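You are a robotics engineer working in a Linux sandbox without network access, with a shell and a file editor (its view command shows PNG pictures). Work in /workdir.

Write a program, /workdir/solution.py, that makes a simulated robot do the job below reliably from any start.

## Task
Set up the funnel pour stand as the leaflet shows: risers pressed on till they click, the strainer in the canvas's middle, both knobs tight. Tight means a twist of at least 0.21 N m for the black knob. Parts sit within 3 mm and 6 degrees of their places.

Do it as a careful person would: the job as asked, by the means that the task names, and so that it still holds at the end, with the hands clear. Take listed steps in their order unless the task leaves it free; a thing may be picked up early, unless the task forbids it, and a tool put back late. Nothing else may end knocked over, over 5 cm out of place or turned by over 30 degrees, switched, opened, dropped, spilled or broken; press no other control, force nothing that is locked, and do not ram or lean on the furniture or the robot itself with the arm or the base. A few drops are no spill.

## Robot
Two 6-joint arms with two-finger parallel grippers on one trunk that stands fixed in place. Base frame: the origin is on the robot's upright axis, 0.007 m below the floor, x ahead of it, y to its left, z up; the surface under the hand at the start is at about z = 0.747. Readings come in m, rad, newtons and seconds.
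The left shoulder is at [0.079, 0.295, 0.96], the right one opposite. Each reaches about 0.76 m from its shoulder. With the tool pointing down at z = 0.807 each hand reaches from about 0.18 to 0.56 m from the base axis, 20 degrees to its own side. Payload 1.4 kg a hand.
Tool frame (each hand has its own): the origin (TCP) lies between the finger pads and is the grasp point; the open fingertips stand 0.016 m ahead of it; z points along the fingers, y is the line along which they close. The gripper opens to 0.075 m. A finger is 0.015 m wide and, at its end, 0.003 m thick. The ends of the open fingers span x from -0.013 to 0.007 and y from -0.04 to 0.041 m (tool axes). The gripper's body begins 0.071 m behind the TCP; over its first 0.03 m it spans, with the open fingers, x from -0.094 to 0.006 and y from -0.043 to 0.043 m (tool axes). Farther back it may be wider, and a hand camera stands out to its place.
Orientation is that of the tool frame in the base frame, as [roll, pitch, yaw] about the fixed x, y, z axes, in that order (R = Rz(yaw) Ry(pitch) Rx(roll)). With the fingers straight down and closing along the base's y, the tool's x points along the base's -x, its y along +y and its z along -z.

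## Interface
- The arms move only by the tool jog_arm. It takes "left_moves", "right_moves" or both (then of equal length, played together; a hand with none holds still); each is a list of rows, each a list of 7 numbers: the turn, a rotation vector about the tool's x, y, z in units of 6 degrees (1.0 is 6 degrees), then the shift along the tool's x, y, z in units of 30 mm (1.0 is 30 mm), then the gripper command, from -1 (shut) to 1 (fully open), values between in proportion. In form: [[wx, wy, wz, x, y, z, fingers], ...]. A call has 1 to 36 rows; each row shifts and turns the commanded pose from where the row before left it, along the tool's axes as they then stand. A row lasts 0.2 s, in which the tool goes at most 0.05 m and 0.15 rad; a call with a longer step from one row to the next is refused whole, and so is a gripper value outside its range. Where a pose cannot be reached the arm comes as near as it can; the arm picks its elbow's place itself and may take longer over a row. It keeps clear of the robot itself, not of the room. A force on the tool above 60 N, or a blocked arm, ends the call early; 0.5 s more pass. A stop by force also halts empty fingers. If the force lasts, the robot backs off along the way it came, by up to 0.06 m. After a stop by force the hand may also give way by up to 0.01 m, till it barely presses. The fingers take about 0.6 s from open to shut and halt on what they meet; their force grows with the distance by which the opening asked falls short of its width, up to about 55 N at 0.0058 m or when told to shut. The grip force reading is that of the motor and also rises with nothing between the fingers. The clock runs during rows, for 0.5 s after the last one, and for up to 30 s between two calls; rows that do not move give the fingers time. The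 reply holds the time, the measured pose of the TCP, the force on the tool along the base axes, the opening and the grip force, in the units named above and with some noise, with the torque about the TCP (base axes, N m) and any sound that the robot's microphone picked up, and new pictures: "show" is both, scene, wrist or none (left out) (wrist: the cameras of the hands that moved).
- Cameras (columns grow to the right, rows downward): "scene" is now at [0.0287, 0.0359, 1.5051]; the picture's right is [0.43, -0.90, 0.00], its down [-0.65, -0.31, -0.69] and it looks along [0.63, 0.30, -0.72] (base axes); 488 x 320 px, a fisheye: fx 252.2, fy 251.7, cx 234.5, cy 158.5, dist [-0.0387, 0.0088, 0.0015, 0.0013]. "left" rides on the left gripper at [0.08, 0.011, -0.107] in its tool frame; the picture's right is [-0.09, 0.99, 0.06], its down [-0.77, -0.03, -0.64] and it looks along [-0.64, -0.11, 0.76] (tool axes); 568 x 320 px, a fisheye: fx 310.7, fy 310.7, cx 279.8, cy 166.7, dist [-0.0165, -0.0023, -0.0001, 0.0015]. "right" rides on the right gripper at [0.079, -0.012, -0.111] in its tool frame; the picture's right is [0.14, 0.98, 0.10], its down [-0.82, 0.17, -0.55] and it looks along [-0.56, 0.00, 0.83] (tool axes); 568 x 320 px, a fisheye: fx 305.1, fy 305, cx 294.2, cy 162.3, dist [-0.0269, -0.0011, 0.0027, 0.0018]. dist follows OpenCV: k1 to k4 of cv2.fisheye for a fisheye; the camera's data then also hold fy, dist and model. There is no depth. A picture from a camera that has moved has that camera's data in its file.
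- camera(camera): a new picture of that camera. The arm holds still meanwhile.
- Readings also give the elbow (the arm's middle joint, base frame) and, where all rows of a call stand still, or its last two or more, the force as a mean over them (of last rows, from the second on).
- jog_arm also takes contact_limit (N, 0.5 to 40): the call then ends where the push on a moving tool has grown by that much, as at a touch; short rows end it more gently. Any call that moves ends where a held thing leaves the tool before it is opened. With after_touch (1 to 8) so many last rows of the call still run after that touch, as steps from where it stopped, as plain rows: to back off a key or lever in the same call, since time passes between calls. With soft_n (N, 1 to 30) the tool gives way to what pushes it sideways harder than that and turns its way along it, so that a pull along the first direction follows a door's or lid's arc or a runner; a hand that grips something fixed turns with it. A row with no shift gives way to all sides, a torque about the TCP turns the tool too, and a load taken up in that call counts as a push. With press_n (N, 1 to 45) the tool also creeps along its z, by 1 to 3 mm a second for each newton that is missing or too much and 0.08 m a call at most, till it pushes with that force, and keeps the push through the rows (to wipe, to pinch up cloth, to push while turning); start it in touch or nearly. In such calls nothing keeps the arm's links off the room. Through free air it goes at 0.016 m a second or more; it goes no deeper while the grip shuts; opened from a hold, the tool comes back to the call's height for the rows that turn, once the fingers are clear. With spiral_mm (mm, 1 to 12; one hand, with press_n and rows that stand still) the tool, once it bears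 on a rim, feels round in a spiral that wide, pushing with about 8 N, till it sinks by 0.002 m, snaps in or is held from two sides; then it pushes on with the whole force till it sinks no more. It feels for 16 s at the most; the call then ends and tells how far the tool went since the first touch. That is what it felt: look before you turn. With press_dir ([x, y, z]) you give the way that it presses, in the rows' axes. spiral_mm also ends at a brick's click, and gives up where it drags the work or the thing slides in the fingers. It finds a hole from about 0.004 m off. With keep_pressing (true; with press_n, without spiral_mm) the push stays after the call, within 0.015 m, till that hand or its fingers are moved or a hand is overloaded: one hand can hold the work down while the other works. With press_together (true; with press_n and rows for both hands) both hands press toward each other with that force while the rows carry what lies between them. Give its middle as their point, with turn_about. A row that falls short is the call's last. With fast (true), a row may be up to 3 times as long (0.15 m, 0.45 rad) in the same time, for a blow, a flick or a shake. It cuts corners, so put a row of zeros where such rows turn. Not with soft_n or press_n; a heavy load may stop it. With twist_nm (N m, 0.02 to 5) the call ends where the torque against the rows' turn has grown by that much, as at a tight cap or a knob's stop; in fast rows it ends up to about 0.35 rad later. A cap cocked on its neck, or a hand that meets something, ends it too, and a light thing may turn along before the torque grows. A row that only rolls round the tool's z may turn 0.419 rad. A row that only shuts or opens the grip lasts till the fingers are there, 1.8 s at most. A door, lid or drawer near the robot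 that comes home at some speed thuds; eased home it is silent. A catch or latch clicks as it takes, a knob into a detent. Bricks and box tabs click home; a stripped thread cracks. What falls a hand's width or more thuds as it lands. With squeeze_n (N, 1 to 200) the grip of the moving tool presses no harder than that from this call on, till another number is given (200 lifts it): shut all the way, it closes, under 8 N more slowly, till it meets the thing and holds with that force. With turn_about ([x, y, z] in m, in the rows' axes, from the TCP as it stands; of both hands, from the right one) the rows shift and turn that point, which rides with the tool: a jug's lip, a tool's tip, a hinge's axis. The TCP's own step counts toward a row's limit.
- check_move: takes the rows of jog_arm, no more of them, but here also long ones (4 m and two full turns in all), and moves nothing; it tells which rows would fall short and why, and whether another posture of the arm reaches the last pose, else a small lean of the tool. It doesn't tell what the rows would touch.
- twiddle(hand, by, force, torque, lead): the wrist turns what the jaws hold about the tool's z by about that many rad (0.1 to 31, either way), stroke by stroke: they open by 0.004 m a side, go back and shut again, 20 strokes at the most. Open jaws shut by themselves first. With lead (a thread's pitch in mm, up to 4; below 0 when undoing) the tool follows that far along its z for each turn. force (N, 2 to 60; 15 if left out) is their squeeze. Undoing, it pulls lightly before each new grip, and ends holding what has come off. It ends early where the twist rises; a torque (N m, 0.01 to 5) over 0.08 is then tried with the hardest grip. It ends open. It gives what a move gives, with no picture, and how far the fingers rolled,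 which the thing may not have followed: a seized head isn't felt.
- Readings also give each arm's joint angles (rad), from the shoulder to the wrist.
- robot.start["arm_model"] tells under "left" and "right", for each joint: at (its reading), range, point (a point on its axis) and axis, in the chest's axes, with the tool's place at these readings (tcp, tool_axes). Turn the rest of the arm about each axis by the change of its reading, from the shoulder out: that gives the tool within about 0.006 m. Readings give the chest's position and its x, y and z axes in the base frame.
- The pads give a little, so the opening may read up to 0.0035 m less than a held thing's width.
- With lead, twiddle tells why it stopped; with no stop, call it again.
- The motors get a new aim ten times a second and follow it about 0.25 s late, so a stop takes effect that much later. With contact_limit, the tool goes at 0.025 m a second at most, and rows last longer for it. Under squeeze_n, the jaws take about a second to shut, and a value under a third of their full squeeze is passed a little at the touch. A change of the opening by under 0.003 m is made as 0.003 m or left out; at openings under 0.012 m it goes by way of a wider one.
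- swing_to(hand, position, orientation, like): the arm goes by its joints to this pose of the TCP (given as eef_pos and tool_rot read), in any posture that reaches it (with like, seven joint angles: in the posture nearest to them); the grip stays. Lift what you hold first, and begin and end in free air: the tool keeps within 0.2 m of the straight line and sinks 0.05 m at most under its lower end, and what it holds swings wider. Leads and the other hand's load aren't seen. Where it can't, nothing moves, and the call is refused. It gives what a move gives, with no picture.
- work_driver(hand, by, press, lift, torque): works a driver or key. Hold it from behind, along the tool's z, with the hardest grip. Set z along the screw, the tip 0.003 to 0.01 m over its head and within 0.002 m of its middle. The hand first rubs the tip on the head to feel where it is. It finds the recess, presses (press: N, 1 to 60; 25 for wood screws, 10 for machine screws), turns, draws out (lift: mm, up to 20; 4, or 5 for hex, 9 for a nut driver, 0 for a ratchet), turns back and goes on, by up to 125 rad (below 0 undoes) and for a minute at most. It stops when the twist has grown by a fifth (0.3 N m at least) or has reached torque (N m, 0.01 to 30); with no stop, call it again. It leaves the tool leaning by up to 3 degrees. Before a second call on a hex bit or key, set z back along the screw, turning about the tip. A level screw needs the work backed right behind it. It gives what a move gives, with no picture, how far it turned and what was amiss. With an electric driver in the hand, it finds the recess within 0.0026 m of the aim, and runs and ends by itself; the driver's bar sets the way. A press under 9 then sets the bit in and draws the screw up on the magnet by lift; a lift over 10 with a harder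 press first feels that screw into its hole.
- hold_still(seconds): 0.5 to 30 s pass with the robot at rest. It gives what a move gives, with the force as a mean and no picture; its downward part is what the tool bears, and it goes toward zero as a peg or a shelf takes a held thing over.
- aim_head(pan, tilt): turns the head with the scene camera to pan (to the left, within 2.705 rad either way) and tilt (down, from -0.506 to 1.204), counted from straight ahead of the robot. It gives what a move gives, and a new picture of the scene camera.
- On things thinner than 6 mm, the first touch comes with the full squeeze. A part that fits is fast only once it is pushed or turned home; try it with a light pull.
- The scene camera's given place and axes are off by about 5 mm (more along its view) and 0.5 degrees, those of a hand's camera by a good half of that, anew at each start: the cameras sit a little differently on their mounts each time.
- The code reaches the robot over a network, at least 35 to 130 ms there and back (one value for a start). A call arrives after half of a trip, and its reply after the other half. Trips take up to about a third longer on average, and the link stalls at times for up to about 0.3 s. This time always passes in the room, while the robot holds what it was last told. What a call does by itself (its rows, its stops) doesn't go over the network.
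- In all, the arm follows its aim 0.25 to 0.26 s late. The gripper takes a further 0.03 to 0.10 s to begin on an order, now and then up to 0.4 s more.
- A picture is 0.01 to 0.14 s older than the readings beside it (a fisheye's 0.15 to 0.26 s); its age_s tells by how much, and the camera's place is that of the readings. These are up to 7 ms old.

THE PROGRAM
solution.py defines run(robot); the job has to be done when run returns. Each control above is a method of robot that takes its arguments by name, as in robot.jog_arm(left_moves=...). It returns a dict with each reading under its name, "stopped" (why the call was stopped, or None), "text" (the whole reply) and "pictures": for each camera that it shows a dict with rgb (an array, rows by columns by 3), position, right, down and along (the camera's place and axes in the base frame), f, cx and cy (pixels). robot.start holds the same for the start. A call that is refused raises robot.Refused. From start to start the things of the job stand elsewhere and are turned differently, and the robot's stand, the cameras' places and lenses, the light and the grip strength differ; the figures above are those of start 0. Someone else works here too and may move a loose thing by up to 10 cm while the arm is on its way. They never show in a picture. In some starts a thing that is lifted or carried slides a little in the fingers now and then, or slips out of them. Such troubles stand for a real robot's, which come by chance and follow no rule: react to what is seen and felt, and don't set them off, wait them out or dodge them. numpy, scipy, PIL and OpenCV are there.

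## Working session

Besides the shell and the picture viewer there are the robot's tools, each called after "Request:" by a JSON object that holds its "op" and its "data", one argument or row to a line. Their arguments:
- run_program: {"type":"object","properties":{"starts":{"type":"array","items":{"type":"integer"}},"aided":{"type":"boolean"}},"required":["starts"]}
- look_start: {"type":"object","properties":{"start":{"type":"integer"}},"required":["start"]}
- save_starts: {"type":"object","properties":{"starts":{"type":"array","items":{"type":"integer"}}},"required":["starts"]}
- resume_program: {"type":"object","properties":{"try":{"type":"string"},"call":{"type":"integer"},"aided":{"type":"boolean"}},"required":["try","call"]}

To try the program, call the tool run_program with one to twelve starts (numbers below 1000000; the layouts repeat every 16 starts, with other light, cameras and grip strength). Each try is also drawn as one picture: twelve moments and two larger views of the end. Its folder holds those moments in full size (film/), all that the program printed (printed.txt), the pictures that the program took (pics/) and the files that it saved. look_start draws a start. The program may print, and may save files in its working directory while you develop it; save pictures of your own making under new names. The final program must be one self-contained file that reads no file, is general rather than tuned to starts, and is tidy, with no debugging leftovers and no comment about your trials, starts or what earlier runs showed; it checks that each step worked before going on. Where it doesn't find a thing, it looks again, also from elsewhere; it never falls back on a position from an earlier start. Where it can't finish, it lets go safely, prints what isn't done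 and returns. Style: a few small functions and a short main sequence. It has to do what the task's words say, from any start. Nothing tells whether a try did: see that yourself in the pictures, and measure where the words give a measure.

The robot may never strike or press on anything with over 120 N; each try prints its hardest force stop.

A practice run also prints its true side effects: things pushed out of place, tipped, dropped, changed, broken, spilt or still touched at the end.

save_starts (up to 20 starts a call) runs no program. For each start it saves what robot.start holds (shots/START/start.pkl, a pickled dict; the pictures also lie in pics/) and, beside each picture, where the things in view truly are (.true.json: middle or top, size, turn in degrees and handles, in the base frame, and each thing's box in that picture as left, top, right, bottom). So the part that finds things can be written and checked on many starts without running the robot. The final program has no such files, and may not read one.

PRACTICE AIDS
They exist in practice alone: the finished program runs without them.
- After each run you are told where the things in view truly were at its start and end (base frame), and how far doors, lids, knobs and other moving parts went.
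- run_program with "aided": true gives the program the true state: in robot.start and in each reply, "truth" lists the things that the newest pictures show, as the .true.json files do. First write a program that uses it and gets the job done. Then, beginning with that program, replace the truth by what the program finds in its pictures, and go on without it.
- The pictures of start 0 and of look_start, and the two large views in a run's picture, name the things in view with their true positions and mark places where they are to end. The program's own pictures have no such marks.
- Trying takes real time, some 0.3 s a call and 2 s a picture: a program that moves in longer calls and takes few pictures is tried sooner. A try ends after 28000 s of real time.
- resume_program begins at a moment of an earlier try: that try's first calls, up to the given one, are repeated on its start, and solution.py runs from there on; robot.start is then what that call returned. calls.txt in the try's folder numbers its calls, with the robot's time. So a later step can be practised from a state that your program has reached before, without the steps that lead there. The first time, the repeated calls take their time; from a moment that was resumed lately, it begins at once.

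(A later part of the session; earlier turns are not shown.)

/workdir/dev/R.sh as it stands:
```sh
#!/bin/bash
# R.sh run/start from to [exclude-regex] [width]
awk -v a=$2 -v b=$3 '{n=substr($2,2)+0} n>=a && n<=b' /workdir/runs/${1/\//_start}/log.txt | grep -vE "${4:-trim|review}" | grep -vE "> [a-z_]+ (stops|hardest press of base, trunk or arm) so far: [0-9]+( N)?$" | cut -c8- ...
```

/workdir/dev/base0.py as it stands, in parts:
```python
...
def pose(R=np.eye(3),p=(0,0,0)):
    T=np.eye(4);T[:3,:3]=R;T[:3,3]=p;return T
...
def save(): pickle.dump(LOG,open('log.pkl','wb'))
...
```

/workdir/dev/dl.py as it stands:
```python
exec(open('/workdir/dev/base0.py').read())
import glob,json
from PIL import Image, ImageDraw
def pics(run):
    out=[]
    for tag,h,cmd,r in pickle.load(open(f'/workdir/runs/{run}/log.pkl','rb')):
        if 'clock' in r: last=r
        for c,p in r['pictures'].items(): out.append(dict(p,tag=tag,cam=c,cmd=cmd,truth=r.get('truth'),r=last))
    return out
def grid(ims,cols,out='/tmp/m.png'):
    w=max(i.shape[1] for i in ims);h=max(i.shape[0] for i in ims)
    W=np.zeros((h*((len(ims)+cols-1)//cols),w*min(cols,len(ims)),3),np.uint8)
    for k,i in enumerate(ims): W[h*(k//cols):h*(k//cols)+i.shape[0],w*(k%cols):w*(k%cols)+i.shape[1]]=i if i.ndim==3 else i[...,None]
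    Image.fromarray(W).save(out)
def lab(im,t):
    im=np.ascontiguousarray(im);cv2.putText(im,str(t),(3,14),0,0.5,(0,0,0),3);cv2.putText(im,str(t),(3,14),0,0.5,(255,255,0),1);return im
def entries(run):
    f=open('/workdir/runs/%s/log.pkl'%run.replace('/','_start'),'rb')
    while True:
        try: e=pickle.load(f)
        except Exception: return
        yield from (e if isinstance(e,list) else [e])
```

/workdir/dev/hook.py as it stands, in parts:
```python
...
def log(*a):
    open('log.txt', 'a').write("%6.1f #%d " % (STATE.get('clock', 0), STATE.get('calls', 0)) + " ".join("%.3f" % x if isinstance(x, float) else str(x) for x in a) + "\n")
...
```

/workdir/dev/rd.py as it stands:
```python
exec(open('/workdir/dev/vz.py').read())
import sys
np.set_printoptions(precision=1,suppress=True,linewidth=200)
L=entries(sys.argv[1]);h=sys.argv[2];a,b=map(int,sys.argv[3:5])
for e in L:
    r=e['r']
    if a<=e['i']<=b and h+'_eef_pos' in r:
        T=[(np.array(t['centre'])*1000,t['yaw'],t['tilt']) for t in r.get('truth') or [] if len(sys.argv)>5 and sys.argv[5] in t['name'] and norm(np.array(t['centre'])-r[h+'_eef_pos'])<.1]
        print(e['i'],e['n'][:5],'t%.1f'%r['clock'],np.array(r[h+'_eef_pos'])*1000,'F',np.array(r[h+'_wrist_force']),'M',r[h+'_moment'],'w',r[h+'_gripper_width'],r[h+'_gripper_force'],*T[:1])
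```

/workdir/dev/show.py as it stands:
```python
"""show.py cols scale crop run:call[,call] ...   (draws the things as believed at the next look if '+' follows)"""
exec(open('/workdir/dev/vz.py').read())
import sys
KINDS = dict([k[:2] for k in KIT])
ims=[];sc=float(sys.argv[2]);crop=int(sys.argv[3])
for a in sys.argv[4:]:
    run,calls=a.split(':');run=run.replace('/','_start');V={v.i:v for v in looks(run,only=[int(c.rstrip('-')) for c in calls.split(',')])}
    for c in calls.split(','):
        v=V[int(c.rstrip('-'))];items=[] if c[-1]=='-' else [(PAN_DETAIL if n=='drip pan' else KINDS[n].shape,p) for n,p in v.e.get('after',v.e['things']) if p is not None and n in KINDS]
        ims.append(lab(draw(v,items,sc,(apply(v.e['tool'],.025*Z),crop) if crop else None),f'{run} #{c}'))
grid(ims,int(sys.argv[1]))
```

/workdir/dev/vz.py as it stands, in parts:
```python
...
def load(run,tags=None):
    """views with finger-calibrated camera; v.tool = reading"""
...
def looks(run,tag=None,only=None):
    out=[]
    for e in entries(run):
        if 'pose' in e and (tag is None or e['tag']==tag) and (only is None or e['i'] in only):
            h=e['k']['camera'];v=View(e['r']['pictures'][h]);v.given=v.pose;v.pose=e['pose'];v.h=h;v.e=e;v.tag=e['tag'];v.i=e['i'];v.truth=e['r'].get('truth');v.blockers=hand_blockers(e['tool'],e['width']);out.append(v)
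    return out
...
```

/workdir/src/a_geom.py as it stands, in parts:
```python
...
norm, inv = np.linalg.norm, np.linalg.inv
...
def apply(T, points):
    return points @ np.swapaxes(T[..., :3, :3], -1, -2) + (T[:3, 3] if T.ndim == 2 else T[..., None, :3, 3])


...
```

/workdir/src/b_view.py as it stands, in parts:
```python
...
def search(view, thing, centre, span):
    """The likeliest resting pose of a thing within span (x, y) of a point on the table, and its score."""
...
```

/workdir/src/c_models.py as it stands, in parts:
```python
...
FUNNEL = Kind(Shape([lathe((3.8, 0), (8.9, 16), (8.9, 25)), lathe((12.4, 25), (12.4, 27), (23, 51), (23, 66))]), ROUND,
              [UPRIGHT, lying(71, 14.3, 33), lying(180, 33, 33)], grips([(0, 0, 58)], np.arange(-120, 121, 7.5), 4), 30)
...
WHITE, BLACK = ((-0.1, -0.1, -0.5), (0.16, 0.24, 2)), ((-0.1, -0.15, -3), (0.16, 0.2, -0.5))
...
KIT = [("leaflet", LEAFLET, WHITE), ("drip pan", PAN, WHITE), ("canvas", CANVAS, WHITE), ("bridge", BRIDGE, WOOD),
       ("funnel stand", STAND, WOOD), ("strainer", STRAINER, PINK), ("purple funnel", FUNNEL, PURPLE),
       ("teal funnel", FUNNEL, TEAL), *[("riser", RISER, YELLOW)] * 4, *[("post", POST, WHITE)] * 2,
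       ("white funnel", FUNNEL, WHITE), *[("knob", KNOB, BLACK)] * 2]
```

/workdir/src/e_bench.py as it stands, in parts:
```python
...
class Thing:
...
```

```bash
cd /workdir && dev/R.sh 057/55 2428 2530 "trim|review|anchor|cross|locate" 150 | head -40;  python3 dev/show.py 3 2.2 130 057/55:2255-,2259-,2440,2449,2450,2481 2>&1 | tail -1
```

```text
#2428 plan white funnel take [0.1 inf] put [3. 11.5] total 3.672 spot 0 arm 0 grip 21 0.625 [-0. -0.6 -0.8] [0. 0.6 -0.8] [0.6 -0.1 0.9]
#2431 refit white funnel 0.580 [4.8 -3.7 -2.6 3. 0.1 85.8]
#2434 refit white funnel 0.610 [0.3 1.7 1. 3.9 0.3 -8.8]
#2438 at grasp [-0.3 0.5 -1.5 -9.9 -3.8 2.6]
#2439 gripped 0.046 0.045
#2441 hold 0.529 [-0.5 -0.1 0.8 9.2 -3.5 5.5]
#2441 plan white funnel take [0. inf] put [2.8 11.5] total 2.826 spot 0 arm 0 grip 33 0.000 [0. -0.6 -0.8] [0.1 0.6 -0.8] [0.6 -0.1 0.9]
#2441 SNAP holding white funnel
#2443 watch 81 0 3.820 3.820 0.469
#2446 side 0.414 [-2.1 -0.4 -2.2 5.4 -100.6 4.7]
#2447 hold 0.576 [0.2 -0.2 0.6 4.5 23. -1.1]
#2447 line [4.1 -1.1 58.7 -29.5 -67.6 -0.1]
#2449 side 0.407 [-0.3 0.8 -0.3 4.7 -39.8 4.4]
#2450 hold 0.578 [0.3 -0.2 0.5 3.9 14.4 -0.4]
#2450 line [1.7 0.1 40.6 -13.1 -28.3 5.8]
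#2463 felt [0. 0. 0.] [-3.6 0.5 27.8 -39.2 0.7 13.4] TRUE [-4.9 1. 143. ] tilt 6 yaw -92 ERR [1.3 0.8 0.8]
#2464 side 0.469 [-2.4 1.3 -2.9 3. -97.3 3. ]
#2465 hold 0.587 [1.3 -0.1 1.2 0.4 35.9 0.2]
#2465 tapped [0. 0. 0.] [-0.8 -0.9 29.2 -52.4 -46.9 13.9] TRUE [-4.9 1. 143. ] tilt 6 yaw -92 ERR [2.5 -0.1 2.1]
#2467 side 0.491 [1.1 -0.2 1.7 2.7 -20.3 2.9]
#2468 hold 0.604 [0.6 -0.1 0.7 -1.6 16.2 4.4]
#2480 felt [0. 0. 0.] [-1.2 0.4 11.4 -26.2 14. 12. ] TRUE [-0.6 2.2 128. ] tilt 4 yaw -92 ERR [-0.2 -0.8 -0.6]
#2481 side 0.550 [0.1 1.3 -1.6 0.4 -67.2 0.3]
#2482 hold 0.609 [1. -0.1 1.9 -3.3 35. 3. ]
#2482 tapped [0. 0. 0.] [-0.6 0.5 14.5 -31.1 -4.7 8. ] TRUE [-0.6 2.2 128. ] tilt 4 yaw -93 ERR [-0.2 -0.7 2.5]
#2484 side 0.501 [-3.6 1.1 -2.2 0.9 -100. 1. ]
#2485 hold 0.602 [2.1 0.2 2.8 -10. 68.2 5.2]
#2499 felt [3.7 2.1 0. ] [-1.3 2.5 13.3 -40.3 1.7 16.3] TRUE [-1. 5.3 128. ] tilt 4 yaw -92 ERR [-0.3 -1.5 1.3]
#2500 side 0.540 [-2.5 0.9 -4.1 0. -106.8 -0.2]
#2501 hold 0.593 [1.8 -0. 3.2 -2.2 69.1 0.6]
#2501 tapped [3.7 2.1 0. ] [0.3 -0. 15.3 -44.7 -20.2 15.8] TRUE [-1. 5.3 128. ] tilt 4 yaw -92 ERR [0.6 -3.9 3.3]
#2503 side 0.485 [-2.7 1.6 -3.9 -0.3 -95.9 -0.5]
#2504 hold 0.568 [2.5 0.2 3.9 -4. 84.6 -0.9]
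#2513 felt [-3.7 -2.1 0. ] [1.6 -1.6 17.7 -15.2 -1.9 6.1] TRUE [-2. 0.4 130. ] tilt 3 yaw -92 ERR [3.5 -1.4 3.7]
#2514 side 0.504 [0.1 1. -1.4 -0.9 -66.6 -1.1]
#2515 hold 0.612 [1.8 0. 2.8 -3.3 60.5 2.9]
#2515 tapped [-3.7 -2.1 0. ] [-1.3 -1.3 17.2 -13.8 4.5 1.1] TRUE [-2. 0.4 130. ] tilt 3 yaw -92 ERR [0.8 -1.2 3.2]
#2517 side 0.481 [-2.1 1.1 -3.4 0.5 -101.6 0.5]
#2518 hold 0.588 [2.2 -0.2 2.8 -1.7 70.7 4.7]
#2528 tapped [3.7 -2.1 0. ] [1.7 4.8 30.7 1.5 -25.5 1.7] TRUE [0.2 6.1 143. ] tilt 2 yaw -92 ERR [0.7 -1.3 3.7]
KeyError: 2440
```

```bash
cd /workdir && python3 - <<'E'
import glob,re
for d in sorted(glob.glob('runs/05[5-7]_start*')):
    cur=None;out=[]
    for l in open(d+'/log.txt'):
        if 'SNAP holding' in l: 
            cur='funnel' in l
            if cur: out.append('|'+l.split()[-2][0])
        elif cur and (' tapped ' in l or ' check ' in l):
            m=re.search(r'TRUE \[ *(\S+) +(\S+) +([\d.]+) *\] tilt (\d+)',l)
            if m: out.append(('c' if 'check' in l else '')+'%.0f/%s'%(float(m.group(3)),m.group(4)))
    if out: print(d[5:],' '.join(out)[:200])
E
python3 dev/show.py 3 2.2 130 057/55:2255-,2259-,2441-,2481-,2482-,2482 2>&1 | tail -1
```

```text
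055_start12 |p 115/2 c115/0 |w 116/4 c115/0 |t 115/0 c115/1
055_start3 |p 127/2 c115/0 |p 115/0 c115/0 |w 115/2 c115/0 |t 116/4 c115/0
055_start5 |p 116/2 c115/0 |w 116/4 c116/1 |t 115/0 c115/0
055_start8 |p 115/2 c115/0 |w 115/0 c115/0 |t 115/2 c115/0
055_start9 |p 116/2 c115/0 |w 116/1 c115/0 |t 116/0 c115/0
056_start1 |p 115/2 c115/0 |w 115/0 c115/0 |t 116/3 c115/0
056_start11 |p 115/0 c115/0 |w 115/0 c115/0 |t 116/2 c115/0
056_start13 |p 116/4 c115/0 |p 115/1 c115/0 |w 115/0 c115/0 |t 115/0 c115/0
056_start14 |p 115/1 c115/0 |w 115/1 c115/0 |t 115/1 c115/1
056_start16 |p 115/3 c115/0 |w 115/0 c115/0 |t 115/0 c115/0
056_start2 |p 143/13 143/13 142/24 c56/180 c56/180 c56/180
056_start22 |p 116/1 c116/0 |w 116/0 c116/0 |t 115/0 c116/0
056_start28 |p 143/5 143/6 143/8 143/11 |p |p |p |p |p |p
056_start31 |p 115/1 c115/0 |w 116/2 c115/0 |t 116/4 c115/0
056_start7 |p 115/1 c115/0 |w 115/1 c115/0 |t 115/2 c115/0
057_start2 |p 115/0 c115/0 |w 116/1 c115/0 |t 115/1 c115/0
057_start26 |p 115/2 127/39 143/12 143/6 143/4 116/2 c115/0 |w 115/1 c115/0
057_start28 |p 116/3 c115/0 |w 115/0 c115/0 |t 115/2 c115/0
057_start35 |p |p |p 118/2 |p 115/2 117/3 116/1 116/3 117/1 116/2 c55/0 |p 108/2 c55/0 c55/0 c55/0
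057_start37 |p 116/1 c115/0 |w |w 116/0 c115/0 |t 115/0 c115/0
057_start4 |p 115/1 c115/0 |w 115/1 c115/0 |t 116/4 c115/0
057_start40 |p 115/1 c115/1 |w 116/5 c115/1
057_start41 |p 116/2 c115/0 |w 115/0 c115/0 |t 116/3 c116/0
057_start48 |p 115/3 c115/1 |w 115/0 c115/1 |t 115/2 117/8 c115/1
057_start50 |p 116/1 c115/0
057_start55 |p 115/1 c115/0 |w 143/6 128/4 128/4 130/3 143/2 143/2 135/2 143/2 143/2 143/1 133/2 132/3 143/1 143/2 143/2 141/3
```

View /tmp/m.png

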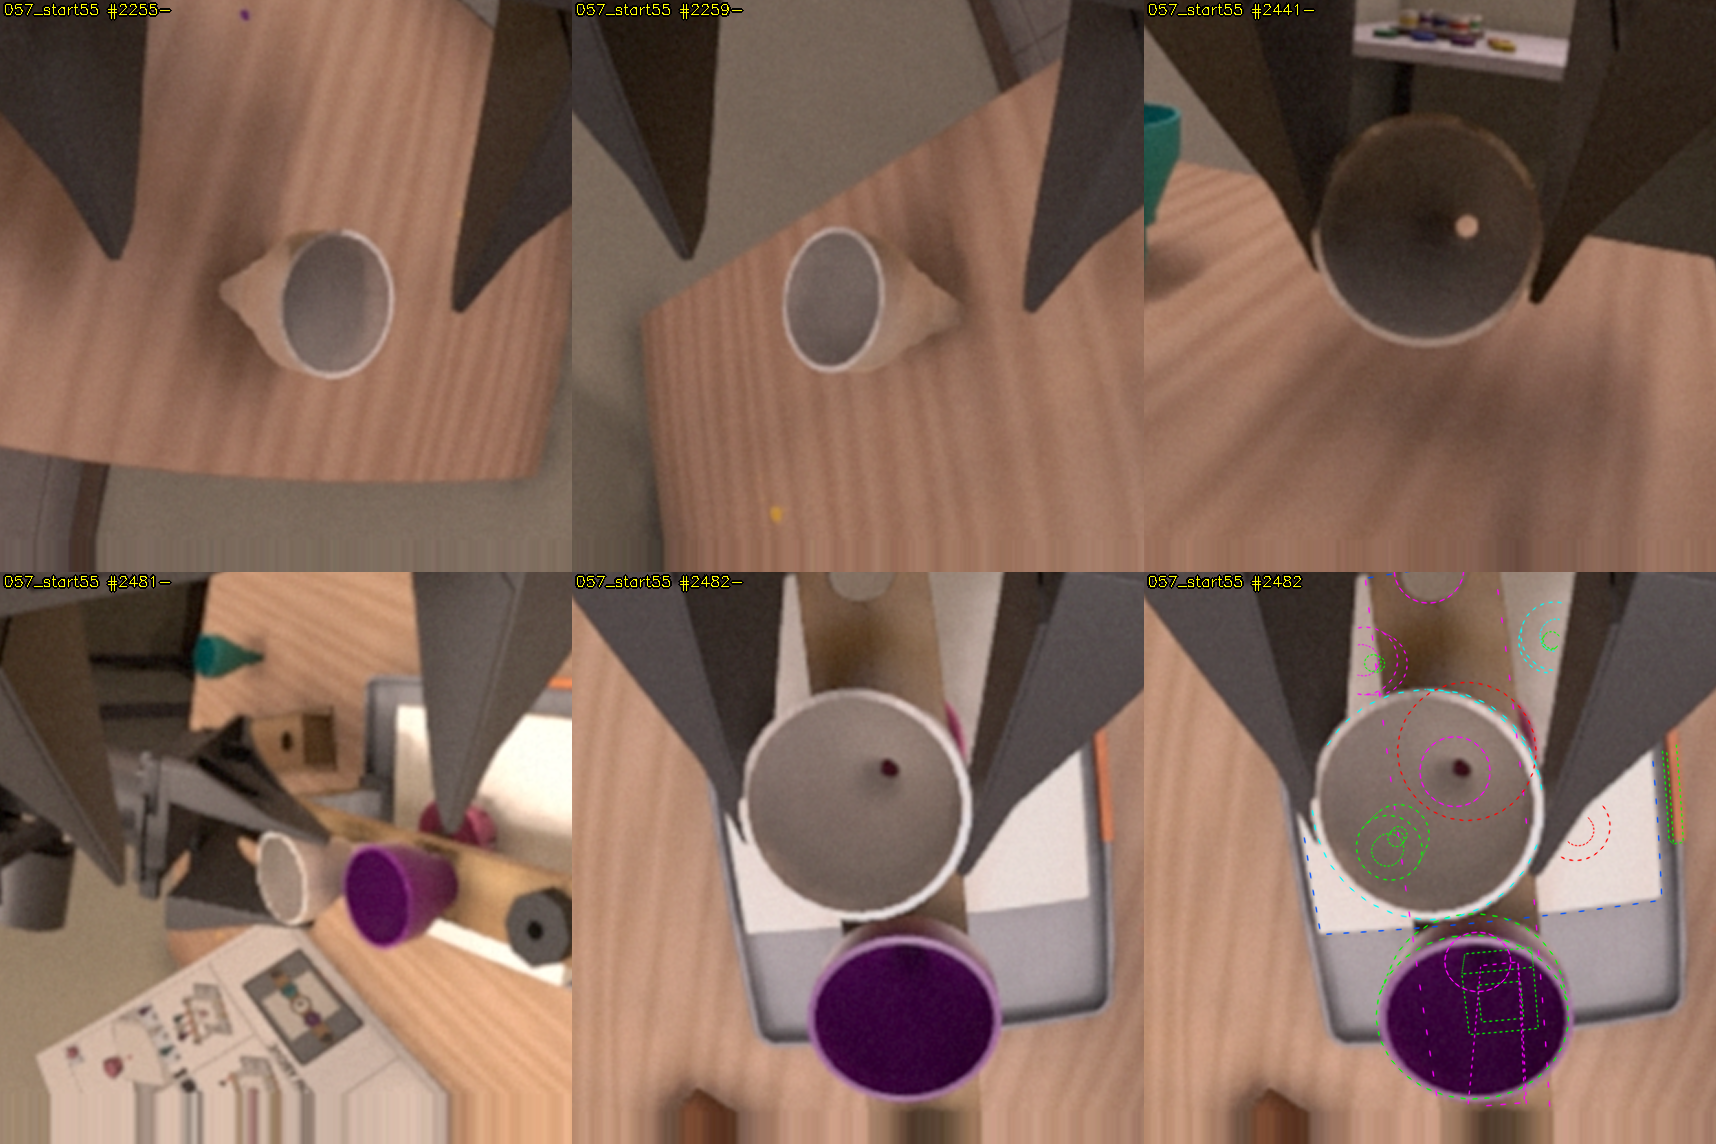

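```bash
cd /workdir && dev/R.sh 057/28 800 912 "trim|review|anchor|cross|locate|refit|felt|hold " 170 | tail -28; echo; dev/R.sh 057/37 1560 1615 "review|anchor|cross|locate|refit|felt|hold " 150 | head -40
```

```text
#811 tapped [0. 0. 0.] [-0.5 1.8 13.9 -7.6 4.6 0.3] TRUE [11. 3. 150.] tilt 2 yaw -1 ERR [-10.6 -1.1 9. ]
#813 side 0.572 [16.1 -2.7 -6.9 1.4 78.1 -3.8]
#825 tapped [0. 0. 0.] [-0.8 2.7 -3.2 6.9 -3.2 -0.4] TRUE [1. 4. 134.] tilt 5 yaw -1 ERR [-1.1 -1.4 6.9]
#826 side 0.550 [16.4 -2.9 -8. 2.2 74.8 -7.4]
#843 side 0.539 [14. -2.1 -11.2 3. 2. -11.7]
#844 swung [-122.8 -1.5 6.2 127.1 -1.8 10.1] TRUE [5. 0. 135.] tilt 7 yaw 0 ERR [-7.1 1.5 7.7]
#862 side 0.532 [14. -1.8 -10.8 5.3 5.9 -5.5]
#863 swung [-123.6 -0.9 7.4 126.4 -3.6 11.1] TRUE [5. 1. 135.] tilt 8 yaw 0 ERR [-6.4 1.2 8.7]
#866 watch 81 8 1.444 3.450 0.053
#869 side 0.559 [14.4 -1.1 -9.2 12.9 14.6 -7.1]
#870 line [0.8 5.5 28.1 -11.1 -7.8 1.1]
#875 side 0.569 [12.6 -0.9 -8.6 15.5 13.7 -1. ]
#876 line [2.4 -5.6 23.2 0.9 9.5 -8.2]
#878 side 0.566 [12.7 -1.2 -7.6 15.1 11.6 0.1]
#879 line [-3.4 5. 29.5 4.9 9.6 -1.9]
#881 side 0.557 [12. -1.3 -7.9 15.5 8. 0.2]
#882 line [4.3 -4.9 22.8 -0.9 -0.8 6. ]
#886 side 0.578 [12.2 -1.6 -7.7 14.7 9.3 -1.3]
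#887 line [-5.3 6.9 23.2 -7.1 14.3 -3.2]
#890 SETBACK bridge the bridge doesn't get over its place
#899 stand 0.500 0.499 [0.3 -8. 7. -3.5 -9.1 6.2] False
#900 plan bridge take [0. inf] put [0.8 3.4] total 0.794 spot 0 arm 0 grip 27 0.000 [-0.1 0. -1. ] [0.1 0.3 -1. ] [0.5 -0.2 0.9]
#900 SNAP holding bridge
#902 watch 81 6 1.930 3.134 0.055
#905 side 0.578 [9.7 -1.4 -6.1 11.5 31.2 -3.3]
#906 line [2.3 -6. 53.9 3.7 -16.4 1.1]
#910 side 0.599 [9.5 -1.5 -5.7 9.9 12.3 -2.6]
#911 line [1.5 0.1 22.8 -4.9 2.1 0.7]

#1560 trim (0, 1, 0) [1.9 -0.2 -3.5 -2.2 -16.6 0.4] [1.4 -0.1 -3.3] [-0.5 1.6 0. -3.7 -0.6 0.7]
#1561 trim (0, 1, 0) [1.4 -0.1 -3.5 -1.8 -14.7 0.4] [1.2 -0.1 -3.3] [-0.5 2. 0. -4.9 -0.7 0.6]
#1562 trim (0, 1, 0) [1.2 -0.1 -3.5 -1.8 -14.2 0.4] [1.1 -0.4 -3.3] [-0.5 2.4 0. -5.8 -0.6 0.5]
#1568 plan white funnel take [0. 2.5] put [2. 0.2] total 2.509 spot 0 arm 0 grip 12 0.516 [0.3 -0.6 -0.8] [0.2 0.5 -0.9] [0.4 0. 0.9]
#1577 trim (1, 1, 0) [2.5 -5.7 -7.7 1. -1.4 -2.2] [-0.7 -0.3 -1.2] [-1.3 1.5 0.3 -2.1 -1.2 -0.7]
#1577 at grasp [-0.9 0.8 0.9 0.5 -0.4 2.9]
#1578 gripped 0.046 0.044
#1580 plan white funnel take [0. inf] put [1.8 0.2] total 1.811 spot 0 arm 0 grip 33 0.000 [0.3 -0.6 -0.8] [0.3 0.4 -0.9] [0.4 0. 0.9]
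#1580 SNAP holding white funnel
#1582 watch 81 2 3.691 4.868 -0.816
#1585 side 0.463 [1.4 0.6 0.3 -0.9 14.4 0.5]
#1586 line [3.5 -1.6 62.2 -19. -2.1 -16.4]
#1587 trim (1, 1, 1) [1.2 3.7 -18.2 4.4 -18.6 16.4] [-1.7 1.8 -1. ] [1.6 -1.2 1.7 -2. 1.1 -1.4]
#1588 trim (0, 0, 0) [-1.7 1.8 -1. -0.2 -4.9 9.3] [-2.1 -0.4 -2. ] [1.5 -1.1 0.6 -1.3 -1.4 -1. ]
#1589 trim (0, 0, 0) [-2.1 -0.4 -2. -7.6 -0.2 -3.5] [-0.8 -0.1 -1.7] [1.5 -1.1 0.3 1.2 -1.5 1.2]
#1590 side 0.463 [-15.7 -5.8 -0.1 -0.2 -141.9 -0.1]
#1591 line [-5.4 7.9 49.9 6.4 20.6 9.2]
#1592 trim (0, 1, 1) [-7.2 -6.3 -5.9 -21.3 3.8 -9.2] [1.2 0.2 -1.3] [1.5 -1.2 1.5 -1.8 1.2 1.2]
#1593 trim (0, 0, 0) [1.2 0.2 -1.3 -11. -13.7 -2.2] [1.1 0.1 -1.5] [1.5 -1.2 0.8 -2. 1.5 1.1]
#1594 side 0.459 [3.7 -0. -1.9 -1.4 35.6 0.8]
#1595 line [4.3 -9.6 42.6 -21.4 4.6 -6.8]
#1596 trim (0, 1, 0) [9. 5.4 1.4 -1.9 -21.8 6.8] [0.3 0.8 3.3] [1.4 0.9 0.4 -2.2 1.2 -1. ]
#1597 side 0.424 [-14.4 -5.1 -0.1 -0.5 -140.7 0.2]
#1598 line [-3.6 8.8 42.4 10.8 20. 2. ]
#1599 trim (0, 1, 0) [-8.3 -4.6 1.6 -21.2 8.3 -2. ] [0.3 1.4 2. ] [1.4 -1.2 0.2 0.8 -1.3 0.9]
#1600 trim (0, 1, 0) [0.3 1.4 2. -4.4 -19.2 1. ] [1.1 0.4 1.6] [1.4 -1.3 0.1 -1.2 -1.2 -1.1]
#1601 trim (0, 1, 0) [1.1 0.4 1.6 -8.6 -22. -1.6] [0.8 0.3 0.2] [1.4 -1.3 0.1 -1.5 1.2 -1.1]
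#1602 trim (0, 1, 0) [0.8 0.3 0.2 -10.1 -19.3 -2.8] [0.7 0.4 0.2] [1.4 -1.4 0. -1.7 1.3 -0.9]
#1603 trim (0, 1, 0) [0.7 0.4 0.2 -9.5 -18.5 -4.6] [0.5 0.3 -1.6] [1.4 -1.3 0. -1.9 1.4 1.2]
#1604 side 0.456 [4.2 -0.1 -2.6 -1.3 34.5 0.8]
#1605 line [5.4 -9.9 43.8 -19.4 1.7 -4.9]
#1606 trim (0, 1, 0) [9.2 6.5 0.2 0.7 -19.4 4.9] [2.1 2. 3.4] [1.4 0.9 0. -2.6 1.2 -1.5]
#1607 trim (0, 0, 0) [2.1 2. 3.4 -8.3 -0.8 5.5] [-2.1 -1.1 3.2] [1.4 0.8 0.2 -2.1 -1.2 -1.3]
#1608 trim (0, 0, 0) [-2.1 -1.1 3.2 -15.2 12.8 -1.4] [-2.1 -1.1 3.2] [1.4 0.8 0.1 1.6 -1.4 1.2]
#1609 trim (0, 0, 0) [-2.1 -1.1 3.2 -15.4 12.6 -1.6] [1.7 1.8 4.7] [1.4 0.8 0. 1. -1.5 1.1]
#1610 trim (0, 1, 0) [1.7 1.8 4.7 -5.9 -0.9 1.5] [2.2 1.1 4.7] [1.4 -1.2 0. -1.6 -1.3 -1. ]
#1611 trim (0, 0, 0) [2.2 1.1 4.7 -8.3 -2.8 -1.4] [-0.2 -0.8 1.7] [1.4 -1. 0. -1.4 1.2 -0.9]
#1611 SETBACK white funnel the white funnel doesn't get over its place
```

```bash
cd /workdir && sed -n 100,227p src/b_view.py
```

```text
        miss = self.offsets - travel[:, None]
        weight = self.strength * np.exp(-0.5 * (miss / width) ** 2)
        rows, best = np.arange(len(miss)), weight.argmax(axis=1)
        return miss[rows, best], weight[rows, best]


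def fit(views, shape, pose, slack, prior=None, widths=(5, 2.5, 1.3)):
    """Fits a shape's edges to pictures. slack is the prior pose's uncertainty: three shifts and three turns, or six such steps.

    Returns the pose, a score from 0 to 1 and the information matrix that the pictures gave."""
    prior = pose if prior is None else prior
    stiffness = inv(slack.T @ slack if np.ndim(slack) == 2 else np.diag(np.square(slack)))
    for width in widths:
        found = [Edges(view, shape, pose, int(2 * width + 2)) for view in views]
        for _ in range(4):
            info, pull, score, total = np.zeros((6, 6)), np.zeros(6), 0.0, 10.0
            trials = [pose] + [nudged(pose, 1e-5 * e) for e in np.eye(6)]
            for edges in found:
                back = inv(edges.view.pose)
                travel = np.array([edges.travel(back @ T) for T in trials])
                slope = (travel[1:] - travel[0]) / 1e-5
                miss, weight = edges.match(travel[0], width)
                weighted = slope * weight * edges.length / (6 * width ** 2)
                info, pull = info + weighted @ slope.T, pull + weighted @ miss
                score, total = score + weight @ edges.length, total + edges.length.sum()
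            pose = nudged(pose, np.linalg.solve(info + stiffness, pull + stiffness @ gap(pose, prior)))
    return pose, score / total, info


def slide(view, shape, pose, reach, count=1):
    """The best shifts of the shape's outline over the picture, as turns about the camera."""
    _, uv, normals, length = view.outline(shape, pose)
    if len(uv) < 8:
        return [np.eye(4)]
    keep = slice(None, None, 1 + len(uv) // 200)
    uv, normals, length = uv[keep], normals[keep], length[keep]
    eye, rays = view.pose[:3, 3], view.rays(uv)
    middle = unit(rays.mean(axis=0))
    first = unit(np.cross(middle, view.pose[:3, 0]))
    axes = np.array([first, np.cross(middle, first)]) / view.focal[0]
    flow = np.stack([view.project(eye + rays + np.cross(axis, rays)) - uv for axis in axes], axis=1)
    steps = np.arange(-(reach // 2), reach // 2 + 1) * 2.0
    grid = np.stack(np.meshgrid(steps, steps), axis=-1).reshape(-1, 2)
    score = (length @ view.edginess(uv[:, None] + grid @ flow, normals)).reshape(len(steps), -1).astype(np.float32)
    peaks = np.where(score >= cv2.dilate(score, np.ones((5, 5))), score, 0).ravel()
    return [shift(eye) @ turn(grid[i] @ axes) @ shift(-eye) for i in np.argsort(-peaks)[:count]]


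def likeness(view, colour, table, points):
    """From 0 to 1: how much the picture at these points has a colour (low and high tints) and not the table's."""
    seen = tint(view.sample(view.rgb, view.project(points)))
    relative = seen - table[2] * Z
    alike = np.exp(-0.5 * (((relative - relative.clip(*colour)) / [0.08, 0.1, 0.15]) ** 2).sum(axis=-1))
    if colour is not WOOD:
        alike *= 1 - np.exp(-0.5 * (((seen - table) / [0.08, 0.1, 0.4]) ** 2).sum(axis=-1))
    return np.where(view.shows(points.reshape(-1, 3)).reshape(alike.shape), alike, 0.1).astype(np.float32)


def sweep(view, shape, poses, span, coloured):
    """Slides a shape's outline at each pose over a top view of the table. Returns the best matches as (score, pose)."""
    eye = view.pose[:3, 3]
    middle = np.r_[poses[0][:2, 3], apply(poses[0], shape.points)[:, 2].mean()]
    cell = max(0.8 * norm(middle - eye) / view.focal[0], min(shape.radius / 22, 0.004))
    (nx, ny), rim = (np.array(span) / cell).astype(int), int(1.8 * shape.radius / cell)
    plane = middle + np.moveaxis(np.mgrid[-nx - rim:nx + rim + 1, -ny - rim:ny + rim + 1, 0:1][..., 0], 0, -1) * cell
    shown = view.shows(plane.reshape(-1, 3)).reshape(plane.shape[:2])
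    gy, gx = gradients(view.sample(cv2.GaussianBlur(view.rgb, (0, 0), 0.4 * cell * view.focal[0] / norm(middle - eye)), view.project(plane)))
    edges = [np.where(shown, edginess(gx, gy, *np.float32([np.sin(a), -np.cos(a)])), 0.2) for a in np.arange(12) * np.pi / 12]
    alike, scores = coloured(plane), []
    for pose in poses:
        index = shape.outline(apply(inv(pose), eye))
        ends = apply(pose, shape.points[index] + np.multiply.outer([-0.5, 0.5], shape.tangents[index])) - eye
        a, b = (ends * (middle[2] - eye[2]) / ends[..., 2:] + eye - middle)[..., :2] / cell
        length = np.cumsum(norm(b - a, axis=1))
        even = np.searchsorted(length, np.linspace(0, length[-1], 64))
        places, ways = ((a + b)[even] / 2).clip(-rim, rim), np.round(np.arctan2(*(b - a)[even].T[::-1]) * 12 / np.pi).astype(int) % 12
        inside = 0.55 * places[::4] + 0.45 * places.mean(axis=0)
        outline = sum(edges[k][i:i + 2 * nx + 1, j:j + 2 * ny + 1] for k, (i, j) in zip(ways, places.round().astype(int) + rim))
        colour = sum(alike[i:i + 2 * nx + 1, j:j + 2 * ny + 1] for i, j in inside.round().astype(int) + rim)
        scores.append(outline * np.sqrt(colour))
    scores = np.array(scores)
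    peaks = np.argwhere(scores >= np.maximum(maximum_filter(scores, 7, mode="wrap"), 0.7 * scores.max()))
    peaks = peaks[np.argsort(-scores[tuple(peaks.T)])[:5]]
    return [(scores[k, i, j], shift((i - nx) * cell, (j - ny) * cell, 0) @ poses[k]) for k, i, j in peaks]


def search(view, thing, centre, span):
    """The likeliest resting pose of a thing within span (x, y) of a point on the table, and its score."""
    kind, best = thing.kind, (0.0, None)
    around = centre + np.mgrid[-1:1:15j, -1:1:15j, 0:1].reshape(3, -1).T * (np.r_[span, 0] + kind.shape.radius)
    around = around[view.shows(around)]
    if len(around) < 10:
        return best
    coloured = partial(likeness, view, thing.colour, np.median(tint(view.sample(view.rgb, view.project(around))), axis=0))
    matches = []
    for rest in kind.rests:
        yaws = np.arange(0, 360 // kind.sides if abs(rest[2, 2]) > 0.99 else 360, 7.5 if kind.shape.radius < 0.1 else 3) * DEG
        odds = 1.0 if rest is kind.rests[0] else 0.88
        matches += [(odds * score, odds, pose) for score, pose in sweep(view, kind.shape, shift(centre) @ spin(Z, yaws) @ rest, span, coloured)]
    for _, odds, start in sorted(matches, key=lambda match: -match[0])[:7]:
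        if kind.shape.half[2] * norm(start[:2, 3] - centre[:2]) > 2 * MM * (view.pose[2, 3] - centre[2]):  # a tall thing looks different there
            start = sweep(view, kind.shape, start[None], (0.02, 0.02), coloured)[0][1]
        pose, score, _ = fit([view], kind.shape, start, RESTING, widths=(3, 2, 1.3))
        inside = apply(pose, 0.55 * kind.shape.points + 0.45 * kind.shape.points.mean(axis=0))
        best = max(best, (odds * score * np.sqrt(coloured(inside).mean()), pose), key=lambda found: found[0])
    return best


def stud_first(view, thing, pose):
    """Turns a post's pose end for end where the picture shows its stud at the other end."""
    def evidence(pose):
        stud = apply(pose, np.outer([0.133, 0.136, 0.139], Z))
        sight, before = unit(view.pose[:3, 3] - stud[1]), 0 if thing.pose is None else 0.04 * thing.pose[:3, 2] @ pose[:3, 2]
        if not (view.shows(stud).all() and -0.55 < sight @ pose[:3, 2] < 0.7):
            return before
        across = np.outer([-0.008, 0, 0.008], unit(np.cross(sight, pose[:3, 2])))
        left, middle, right = tint(view.sample(view.rgb, view.project(stud + across[:, None]))).mean(axis=1) * [2, 1.5, 1]
        return before + min(norm(middle - left), norm(middle - right)) - 0.22

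    return max(pose, pose @ shift(POST_LENGTH * MM * Z) @ spin(X, np.pi), key=evidence) if thing.kind is POST else pose


def track(view, shape, pose, slack, reach, spread=(0, 0, 0, 0, 0, 0)):
    """Fits a shape that lies within reach pixels of a pose, or of poses spread around it. Returns pose and score."""
    starts = [nudged(pose, np.array(step)) for step in itertools.product(*({-s, 0, s} for s in spread))]
    fits = [fit([view], shape, move @ start, slack, start)[:2]
            for start in starts for move in [np.eye(4), *slide(view, shape, start, reach, 2)]]
    return max(fits, key=lambda found: found[1])
```

```bash
cd /workdir && python3 dev/rd.py 057_start38 left 958 975 bridge | sed 's/F \[.*w /w /'; dev/R.sh 057/38 960 972 "review|anchor|cross|hold " 150; dev/R.sh 057/28 770 803 "trim|review|anchor|locate|refit|felt" 150 | tail -22
```

```text
958 jog_a t1710.3 [521.8 184.  888.1] w 0.0355 54.3 (array([504., 247., 889.]), -74.0, 6)
959 jog_a t1711.7 [521.1 183.5 887.6] w 0.0355 55.1 (array([504., 246., 889.]), -74.0, 6)
960 jog_a t1713.1 [521.1 183.4 887.2] w 0.0355 55.1 (array([504., 246., 888.]), -74.0, 6)
963 jog_a t1715.8 [519.7 186.6 888. ] w 0.0355 54.5 (array([501., 247., 887.]), -74.0, 4)
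964 jog_a t1717.2 [522.6 189.1 891. ] w 0.0355 55.0 (array([504., 249., 889.]), -73.0, 3)
965 jog_a t1718.5 [520.4 188.  891.9] w 0.0355 54.9 (array([502., 248., 889.]), -74.0, 3)
966 jog_a t1720.0 [520.7 189.2 891.9] w 0.0355 54.5 (array([502., 249., 889.]), -73.0, 3)
967 jog_a t1721.4 [518.7 186.8 890.1] w 0.0355 54.1 (array([500., 249., 888.]), -74.0, 4)
968 jog_a t1723.0 [518.9 185.8 889.4] w 0.0355 55.3 (array([501., 249., 889.]), -74.0, 4)
969 jog_a t1724.0 [519.7 186.5 890.1] w 0.0359 6.2 (array([502., 249., 888.]), -74.0, 3)
970 jog_a t1725.8 [522.5 190.5 888.2] w 0.0359 6.4 (array([504., 251., 886.]), -73.0, 3)
971 jog_a t1728.2 [523.  189.9 896.5] w 0.0359 5.9 (array([503., 249., 892.]), -72.0, 2)
972 jog_a t1730.6 [524.4 187.2 897.8] w 0.0359 5.8 (array([507., 247., 893.]), -75.0, 0)
973 jog_a t1734.2 [523.6 185.1 898.5] w 0.0359 6.2 (array([506., 247., 893.]), -74.0, 1)
974 jog_a t1735.4 [523.9 185.4 898.6] w 0.0355 55.0 (array([506., 247., 893.]), -74.0, 1)
#960 trim (0, 1, 0) [-0.4 1.3 -4.1 9.9 -30.7 11.6] [-0.2 1.8 -3.9] [1.2 1.9 0. 1.9 3.3 1.2]
#960 felt [0. 0. 0.] [1.8 -0.3 -1.2 -34.8 -3.5 -12.1] TRUE [5.3 3.6 145. ] tilt 6 yaw -1 ERR [-2.8 -1.9 -2.2]
#960 tapped [0. 0. 0.] [1.8 -0.3 -1.2 -34.8 -3.5 -12.1] TRUE [5.3 3.6 145. ] tilt 6 yaw -1 ERR [-2.8 -1.9 -2.2]
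#961 side 0.596 [1.4 -2.8 4.4 0.9 3.1 -1.3]
#963 trim (1, 1, 1) [-1.1 1.8 3. -14.2 -40.4 7.5] [1.1 1.5 3. ] [-1.9 -1.3 1.8 -2.4 -1.7 1.4]
#964 trim (1, 0, 0) [1.1 1.5 3. -8.6 -9.8 5.8] [-2.5 -1. -1. ] [-1.8 -1.2 0.8 -1.3 -2. -1.1]
#965 trim (0, 0, 0) [-2.5 -1. -1. 0.6 4.7 -0.6] [-0.5 0.3 -2.4] [-1.7 -1.2 0.4 1.2 -1.6 -1.2]
#966 trim (0, 0, 0) [-0.5 0.3 -2.4 11.6 -3.7 0.4] [-0.7 -0.8 -2.4] [-1.3 -1.2 0.2 1.3 1.2 -1.3]
#967 trim (1, 0, 0) [-0.7 -0.8 -2.4 11.7 -4.9 -1.8] [0.7 -1.2 -0.5] [1.6 -1.2 0.1 0.7 1.5 1.1]
#968 trim (0, 1, 0) [0.7 -1.2 -0.5 3.5 -11.8 -1.7] [0.8 -0.5 -0.5] [1.4 1.2 0.1 -1.6 -1.7 -1.2]
#776 table -14.457 -0.832
#785 at grasp [-18.9 -3.2 7.1 -2.6 -100.6 12.9]
#786 gripped 0.037 0.036
#788 hold 0.197 [0.6 0.7 -1.9 5.8 -2.8 11.3]
#788 plan bridge take [0. inf] put [0.7 3.6] total 0.718 spot 0 arm 0 grip 27 0.000 [0.2 0.2 -0.9] [0.2 0.2 -1. ] [0.6 -0.2 0.9]
#788 SNAP holding bridge
#790 watch 81 6 2.083 3.367 0.083
#793 side 0.586 [16.2 -1.6 -11.5 -0.3 3.1 2.6]
#793 cross [145.6 2.6 188.6] [0.9 -0. -0.4] 0.000 TRUE [22. 2. 198.] tilt 5 yaw 0 ERR [-0.5 -0.3 1.6]
#794 hold 0.247 [0.4 0.4 -0.4 2.4 0.1 0.2]
#794 cross [129.8 5.3 188.6] [-0.5 0.1 -0.8] 2.071 TRUE [22. 2. 198.] tilt 5 yaw 0 ERR [-12.8 0.9 6.7]
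#794 line [8.3 3.8 59.2 14.3 8.3 5.1]
#797 side 0.619 [15.6 -2.6 -11. 0.6 2.3 -3.4]
#797 cross [136.8 -1.3 151.8] [0.9 -0. -0.5] 0.000 TRUE [13. -2. 162.] tilt 5 yaw 0 ERR [-0.4 0.2 0.3]
#798 hold 0.237 [-0.2 0.3 -0.5 1.4 -1.6 -4.4]
#798 cross [118.2 -1.2 144.1] [-0.5 0.1 -0.8] 4.787 TRUE [13. -2. 162.] tilt 5 yaw 0 ERR [-10.6 -0.8 5.3]
#798 line [1.5 -1.7 22.2 -1.2 4.8 8.9]
```

```bash
cd /workdir && cat dev/vz.py | head -40; grep -h "locate white funnel\|hunt white funnel" runs/05[67]_start*/log.txt | awk '{for(i=1;i<=NF;i++) if($i ~ /^0\.[0-9][0-9][0-9]$/){print $3, substr($i,1,4); break}}' | awk '{k=$1" "int($2*20)/20; c[k]++} END{for(k in c) print k, c[k]}' | sort | tr '\n' ';'
```

```text
exec(open('/workdir/dev/dl.py').read())
fk0,ik0=fk,ik
import os
for f in sorted(glob.glob('/workdir/src/[a-y]_*.py')): exec(compile(open(f).read(),f,'exec'))
def draw(view,items,scale=2,crop=None,gamma=0.8,flip=True):
    im=cv2.resize(((view.rgb/255)**gamma*255).astype(np.uint8),None,fx=scale,fy=scale,interpolation=cv2.INTER_CUBIC)
    cols=[(255,0,0),(0,255,0),(0,80,255),(255,0,255),(0,255,255)]
    for k,(sh,T) in enumerate(items):
        _,uv,n,l=view.outline(sh,T)
        for u,nn,ll in zip(uv,n,l):
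            t=np.array([nn[1],-nn[0]])*ll*0.2
            a,b=[tuple(int(round(x*16)) for x in (u+s*t+0.5)*scale-0.5) for s in(-1,1)]
            cv2.line(im,a,b,cols[k%5],1,cv2.LINE_AA,4)
    if crop is not None:
        c=(view.project(np.asarray(crop[0]))+.5)*scale;r=int(crop[1]*scale)
        im=cv2.getRectSubPix(im,(2*r,2*r),(float(int(c[0]))+.5,float(int(c[1]))+.5))
    return np.ascontiguousarray(im[::-1,::-1]) if flip and view.size[0]==568 else im
def tpose(t): return shift(t['centre'])@turn(Z*t['yaw']*DEG)
def rrect(a,b,r,z):
    return np.array([[sx*(a-r)+r*np.cos(t),sy*(b-r)+r*np.sin(t),z] for k,(sx,sy) in enumerate([(1,1),(-1,1),(-1,-1),(1,-1)]) for t in k*np.pi/2+np.linspace(0,np.pi/2,5)])
from scipy.spatial import cKDTree
def bundle(make,par,D,fixed=(),widths=(4,4,3,3,2,2,1.5,1.5,1.2,1.2,1,1),slack=[.02]*3+[.1]*3,sig=3.0):
    """D: list of [views, pose, prior]"""
    keys=[k for k in par if k not in fixed];par=dict(par)
    for w in widths:
        S=make(**par);dP=[]
        for k in keys:
            S2=make(**dict(par,**{k:par[k]+0.002}));d=(S2.points[cKDTree(S2.points).query(S.points)[1]]-S.points)/0.002
            d[norm(d,axis=1)>0.004]=0;dP.append(d)
        tree=cKDTree(S.points);H=np.eye(len(keys))/sig**2;g=np.zeros(len(keys));sc=[]
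        for d in D:
            d[1],s,_=fit(d[0],S,d[1],slack,d[2] if len(d)>2 else None,(w,));sc.append(s);T=d[1]
            A=np.zeros((6+len(keys),)*2);A[:6,:6]=np.diag(1/np.square(slack));b=np.zeros(len(A))
            if len(d)>2:b[:6]=A[:6,:6]@gap(T,d[2])
            for v in d[0]:
                e=Edges(v,S,T,int(2*w+2));B=inv(v.pose)
                if not len(e.uv):continue
                idx=tree.query(e.points)[1]
                J=[e.travel(B@nudged(T,1e-5*x))/1e-5 for x in np.eye(6)]
                J+=[((v.project(apply(T,e.points+0.01*x[idx]))-e.uv)*e.normals).sum(1)/0.01 for x in dP]
hunt 0.1 8;hunt 0.15 26;hunt 0.2 41;hunt 0.25 8;hunt 0.3 9;hunt 0.35 2;hunt 0.4 2;locate 0.05 2;locate 0.15 9;locate 0.2 8;locate 0.25 4;locate 0.3 7;locate 0.35 7;locate 0.4 29;locate 0.45 19;locate 0.5 9;locate 0.55 6;locate 0.6 5;locate 0.65 3;
```

```bash
cd /workdir && sed -n '/^def looks/,/^def [a-km-z]/p' dev/vz.py | head -20; cat > /tmp/t.py <<'E'
exec(open('/workdir/dev/vz.py').read())
import re,sys
plain=FUNNEL.shape;rim=FUNNEL.detail
rows=[]
for d in sorted(glob.glob('/workdir/runs/05[67]_start*'))[int(sys.argv[1])::2]:
    calls=[int(m) for m in re.findall(r'#(\d+) (?:locate|hunt) white funnel',open(d+'/log.txt').read())][:14]
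    if not calls: continue
    for v in looks(d.split('/')[-1],only=calls):
        th=Thing('white funnel',FUNNEL,WHITE);K=dict([k[:2] for k in KIT])
        v.others=[(K[n].body,p) for n,p in v.e['things'] if p is not None and n in K and n!='white funnel']
        eye=v.pose[:3,3];ray=apply(v.e['tool'],.03*Z)-eye;c=eye+ray*(v.e['table']+.02-eye[2])/ray[2];c[2]=v.e['table']
        tr=[np.array(t['centre']) for t in v.e['r'].get('truth') or [] if t['name']=='white funnel']
        row=[]
        for FUNNEL.shape in plain,rim:
            s,p=search(v,th,c,(.12,.12))
            row+=[s,p is not None and bool(tr) and norm(apply(p,plain.centre)-tr[0])<.025]
        rows.append(row)
rows=np.array(rows,float);np.save('/tmp/wf%s.npy'%sys.argv[1],rows)
E
(python3 /tmp/t.py 0 & python3 /tmp/t.py 1; wait); python3 - <<'E'
import numpy as np
np.set_printoptions(precision=2,suppress=True,linewidth=200)
r=np.vstack([np.load('/tmp/wf%d.npy'%i) for i in(0,1)])
for k in 0,2:
    t=r[:,k+1]>0
    print(t.sum(),np.sort(r[t,k])[:14],np.median(r[t,k]),'junk',(~t).sum(),np.sort(r[~t,k])[-10:])
E
```

```text
def looks(run,tag=None,only=None):
    out=[]
    for e in entries(run):
        if 'pose' in e and (tag is None or e['tag']==tag) and (only is None or e['i'] in only):
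            h=e['k']['camera'];v=View(e['r']['pictures'][h]);v.given=v.pose;v.pose=e['pose'];v.h=h;v.e=e;v.tag=e['tag'];v.i=e['i'];v.truth=e['r'].get('truth');v.blockers=hand_blockers(e['tool'],e['width']);out.append(v)
    return out
def true_pose(t, kind):
72 [0.19 0.23 0.27 0.28 0.29 0.32 0.33 0.33 0.34 0.35 0.36 0.38 0.38 0.4 ] 0.4623403211816629 junk 60 [0.24 0.24 0.24 0.24 0.24 0.25 0.25 0.25 0.26 0.27]
73 [0.08 0.11 0.22 0.26 0.3  0.3  0.31 0.35 0.35 0.35 0.35 0.36 0.36 0.39] 0.4655910236451911 junk 59 [0.22 0.22 0.22 0.23 0.23 0.24 0.24 0.24 0.24 0.28]
```

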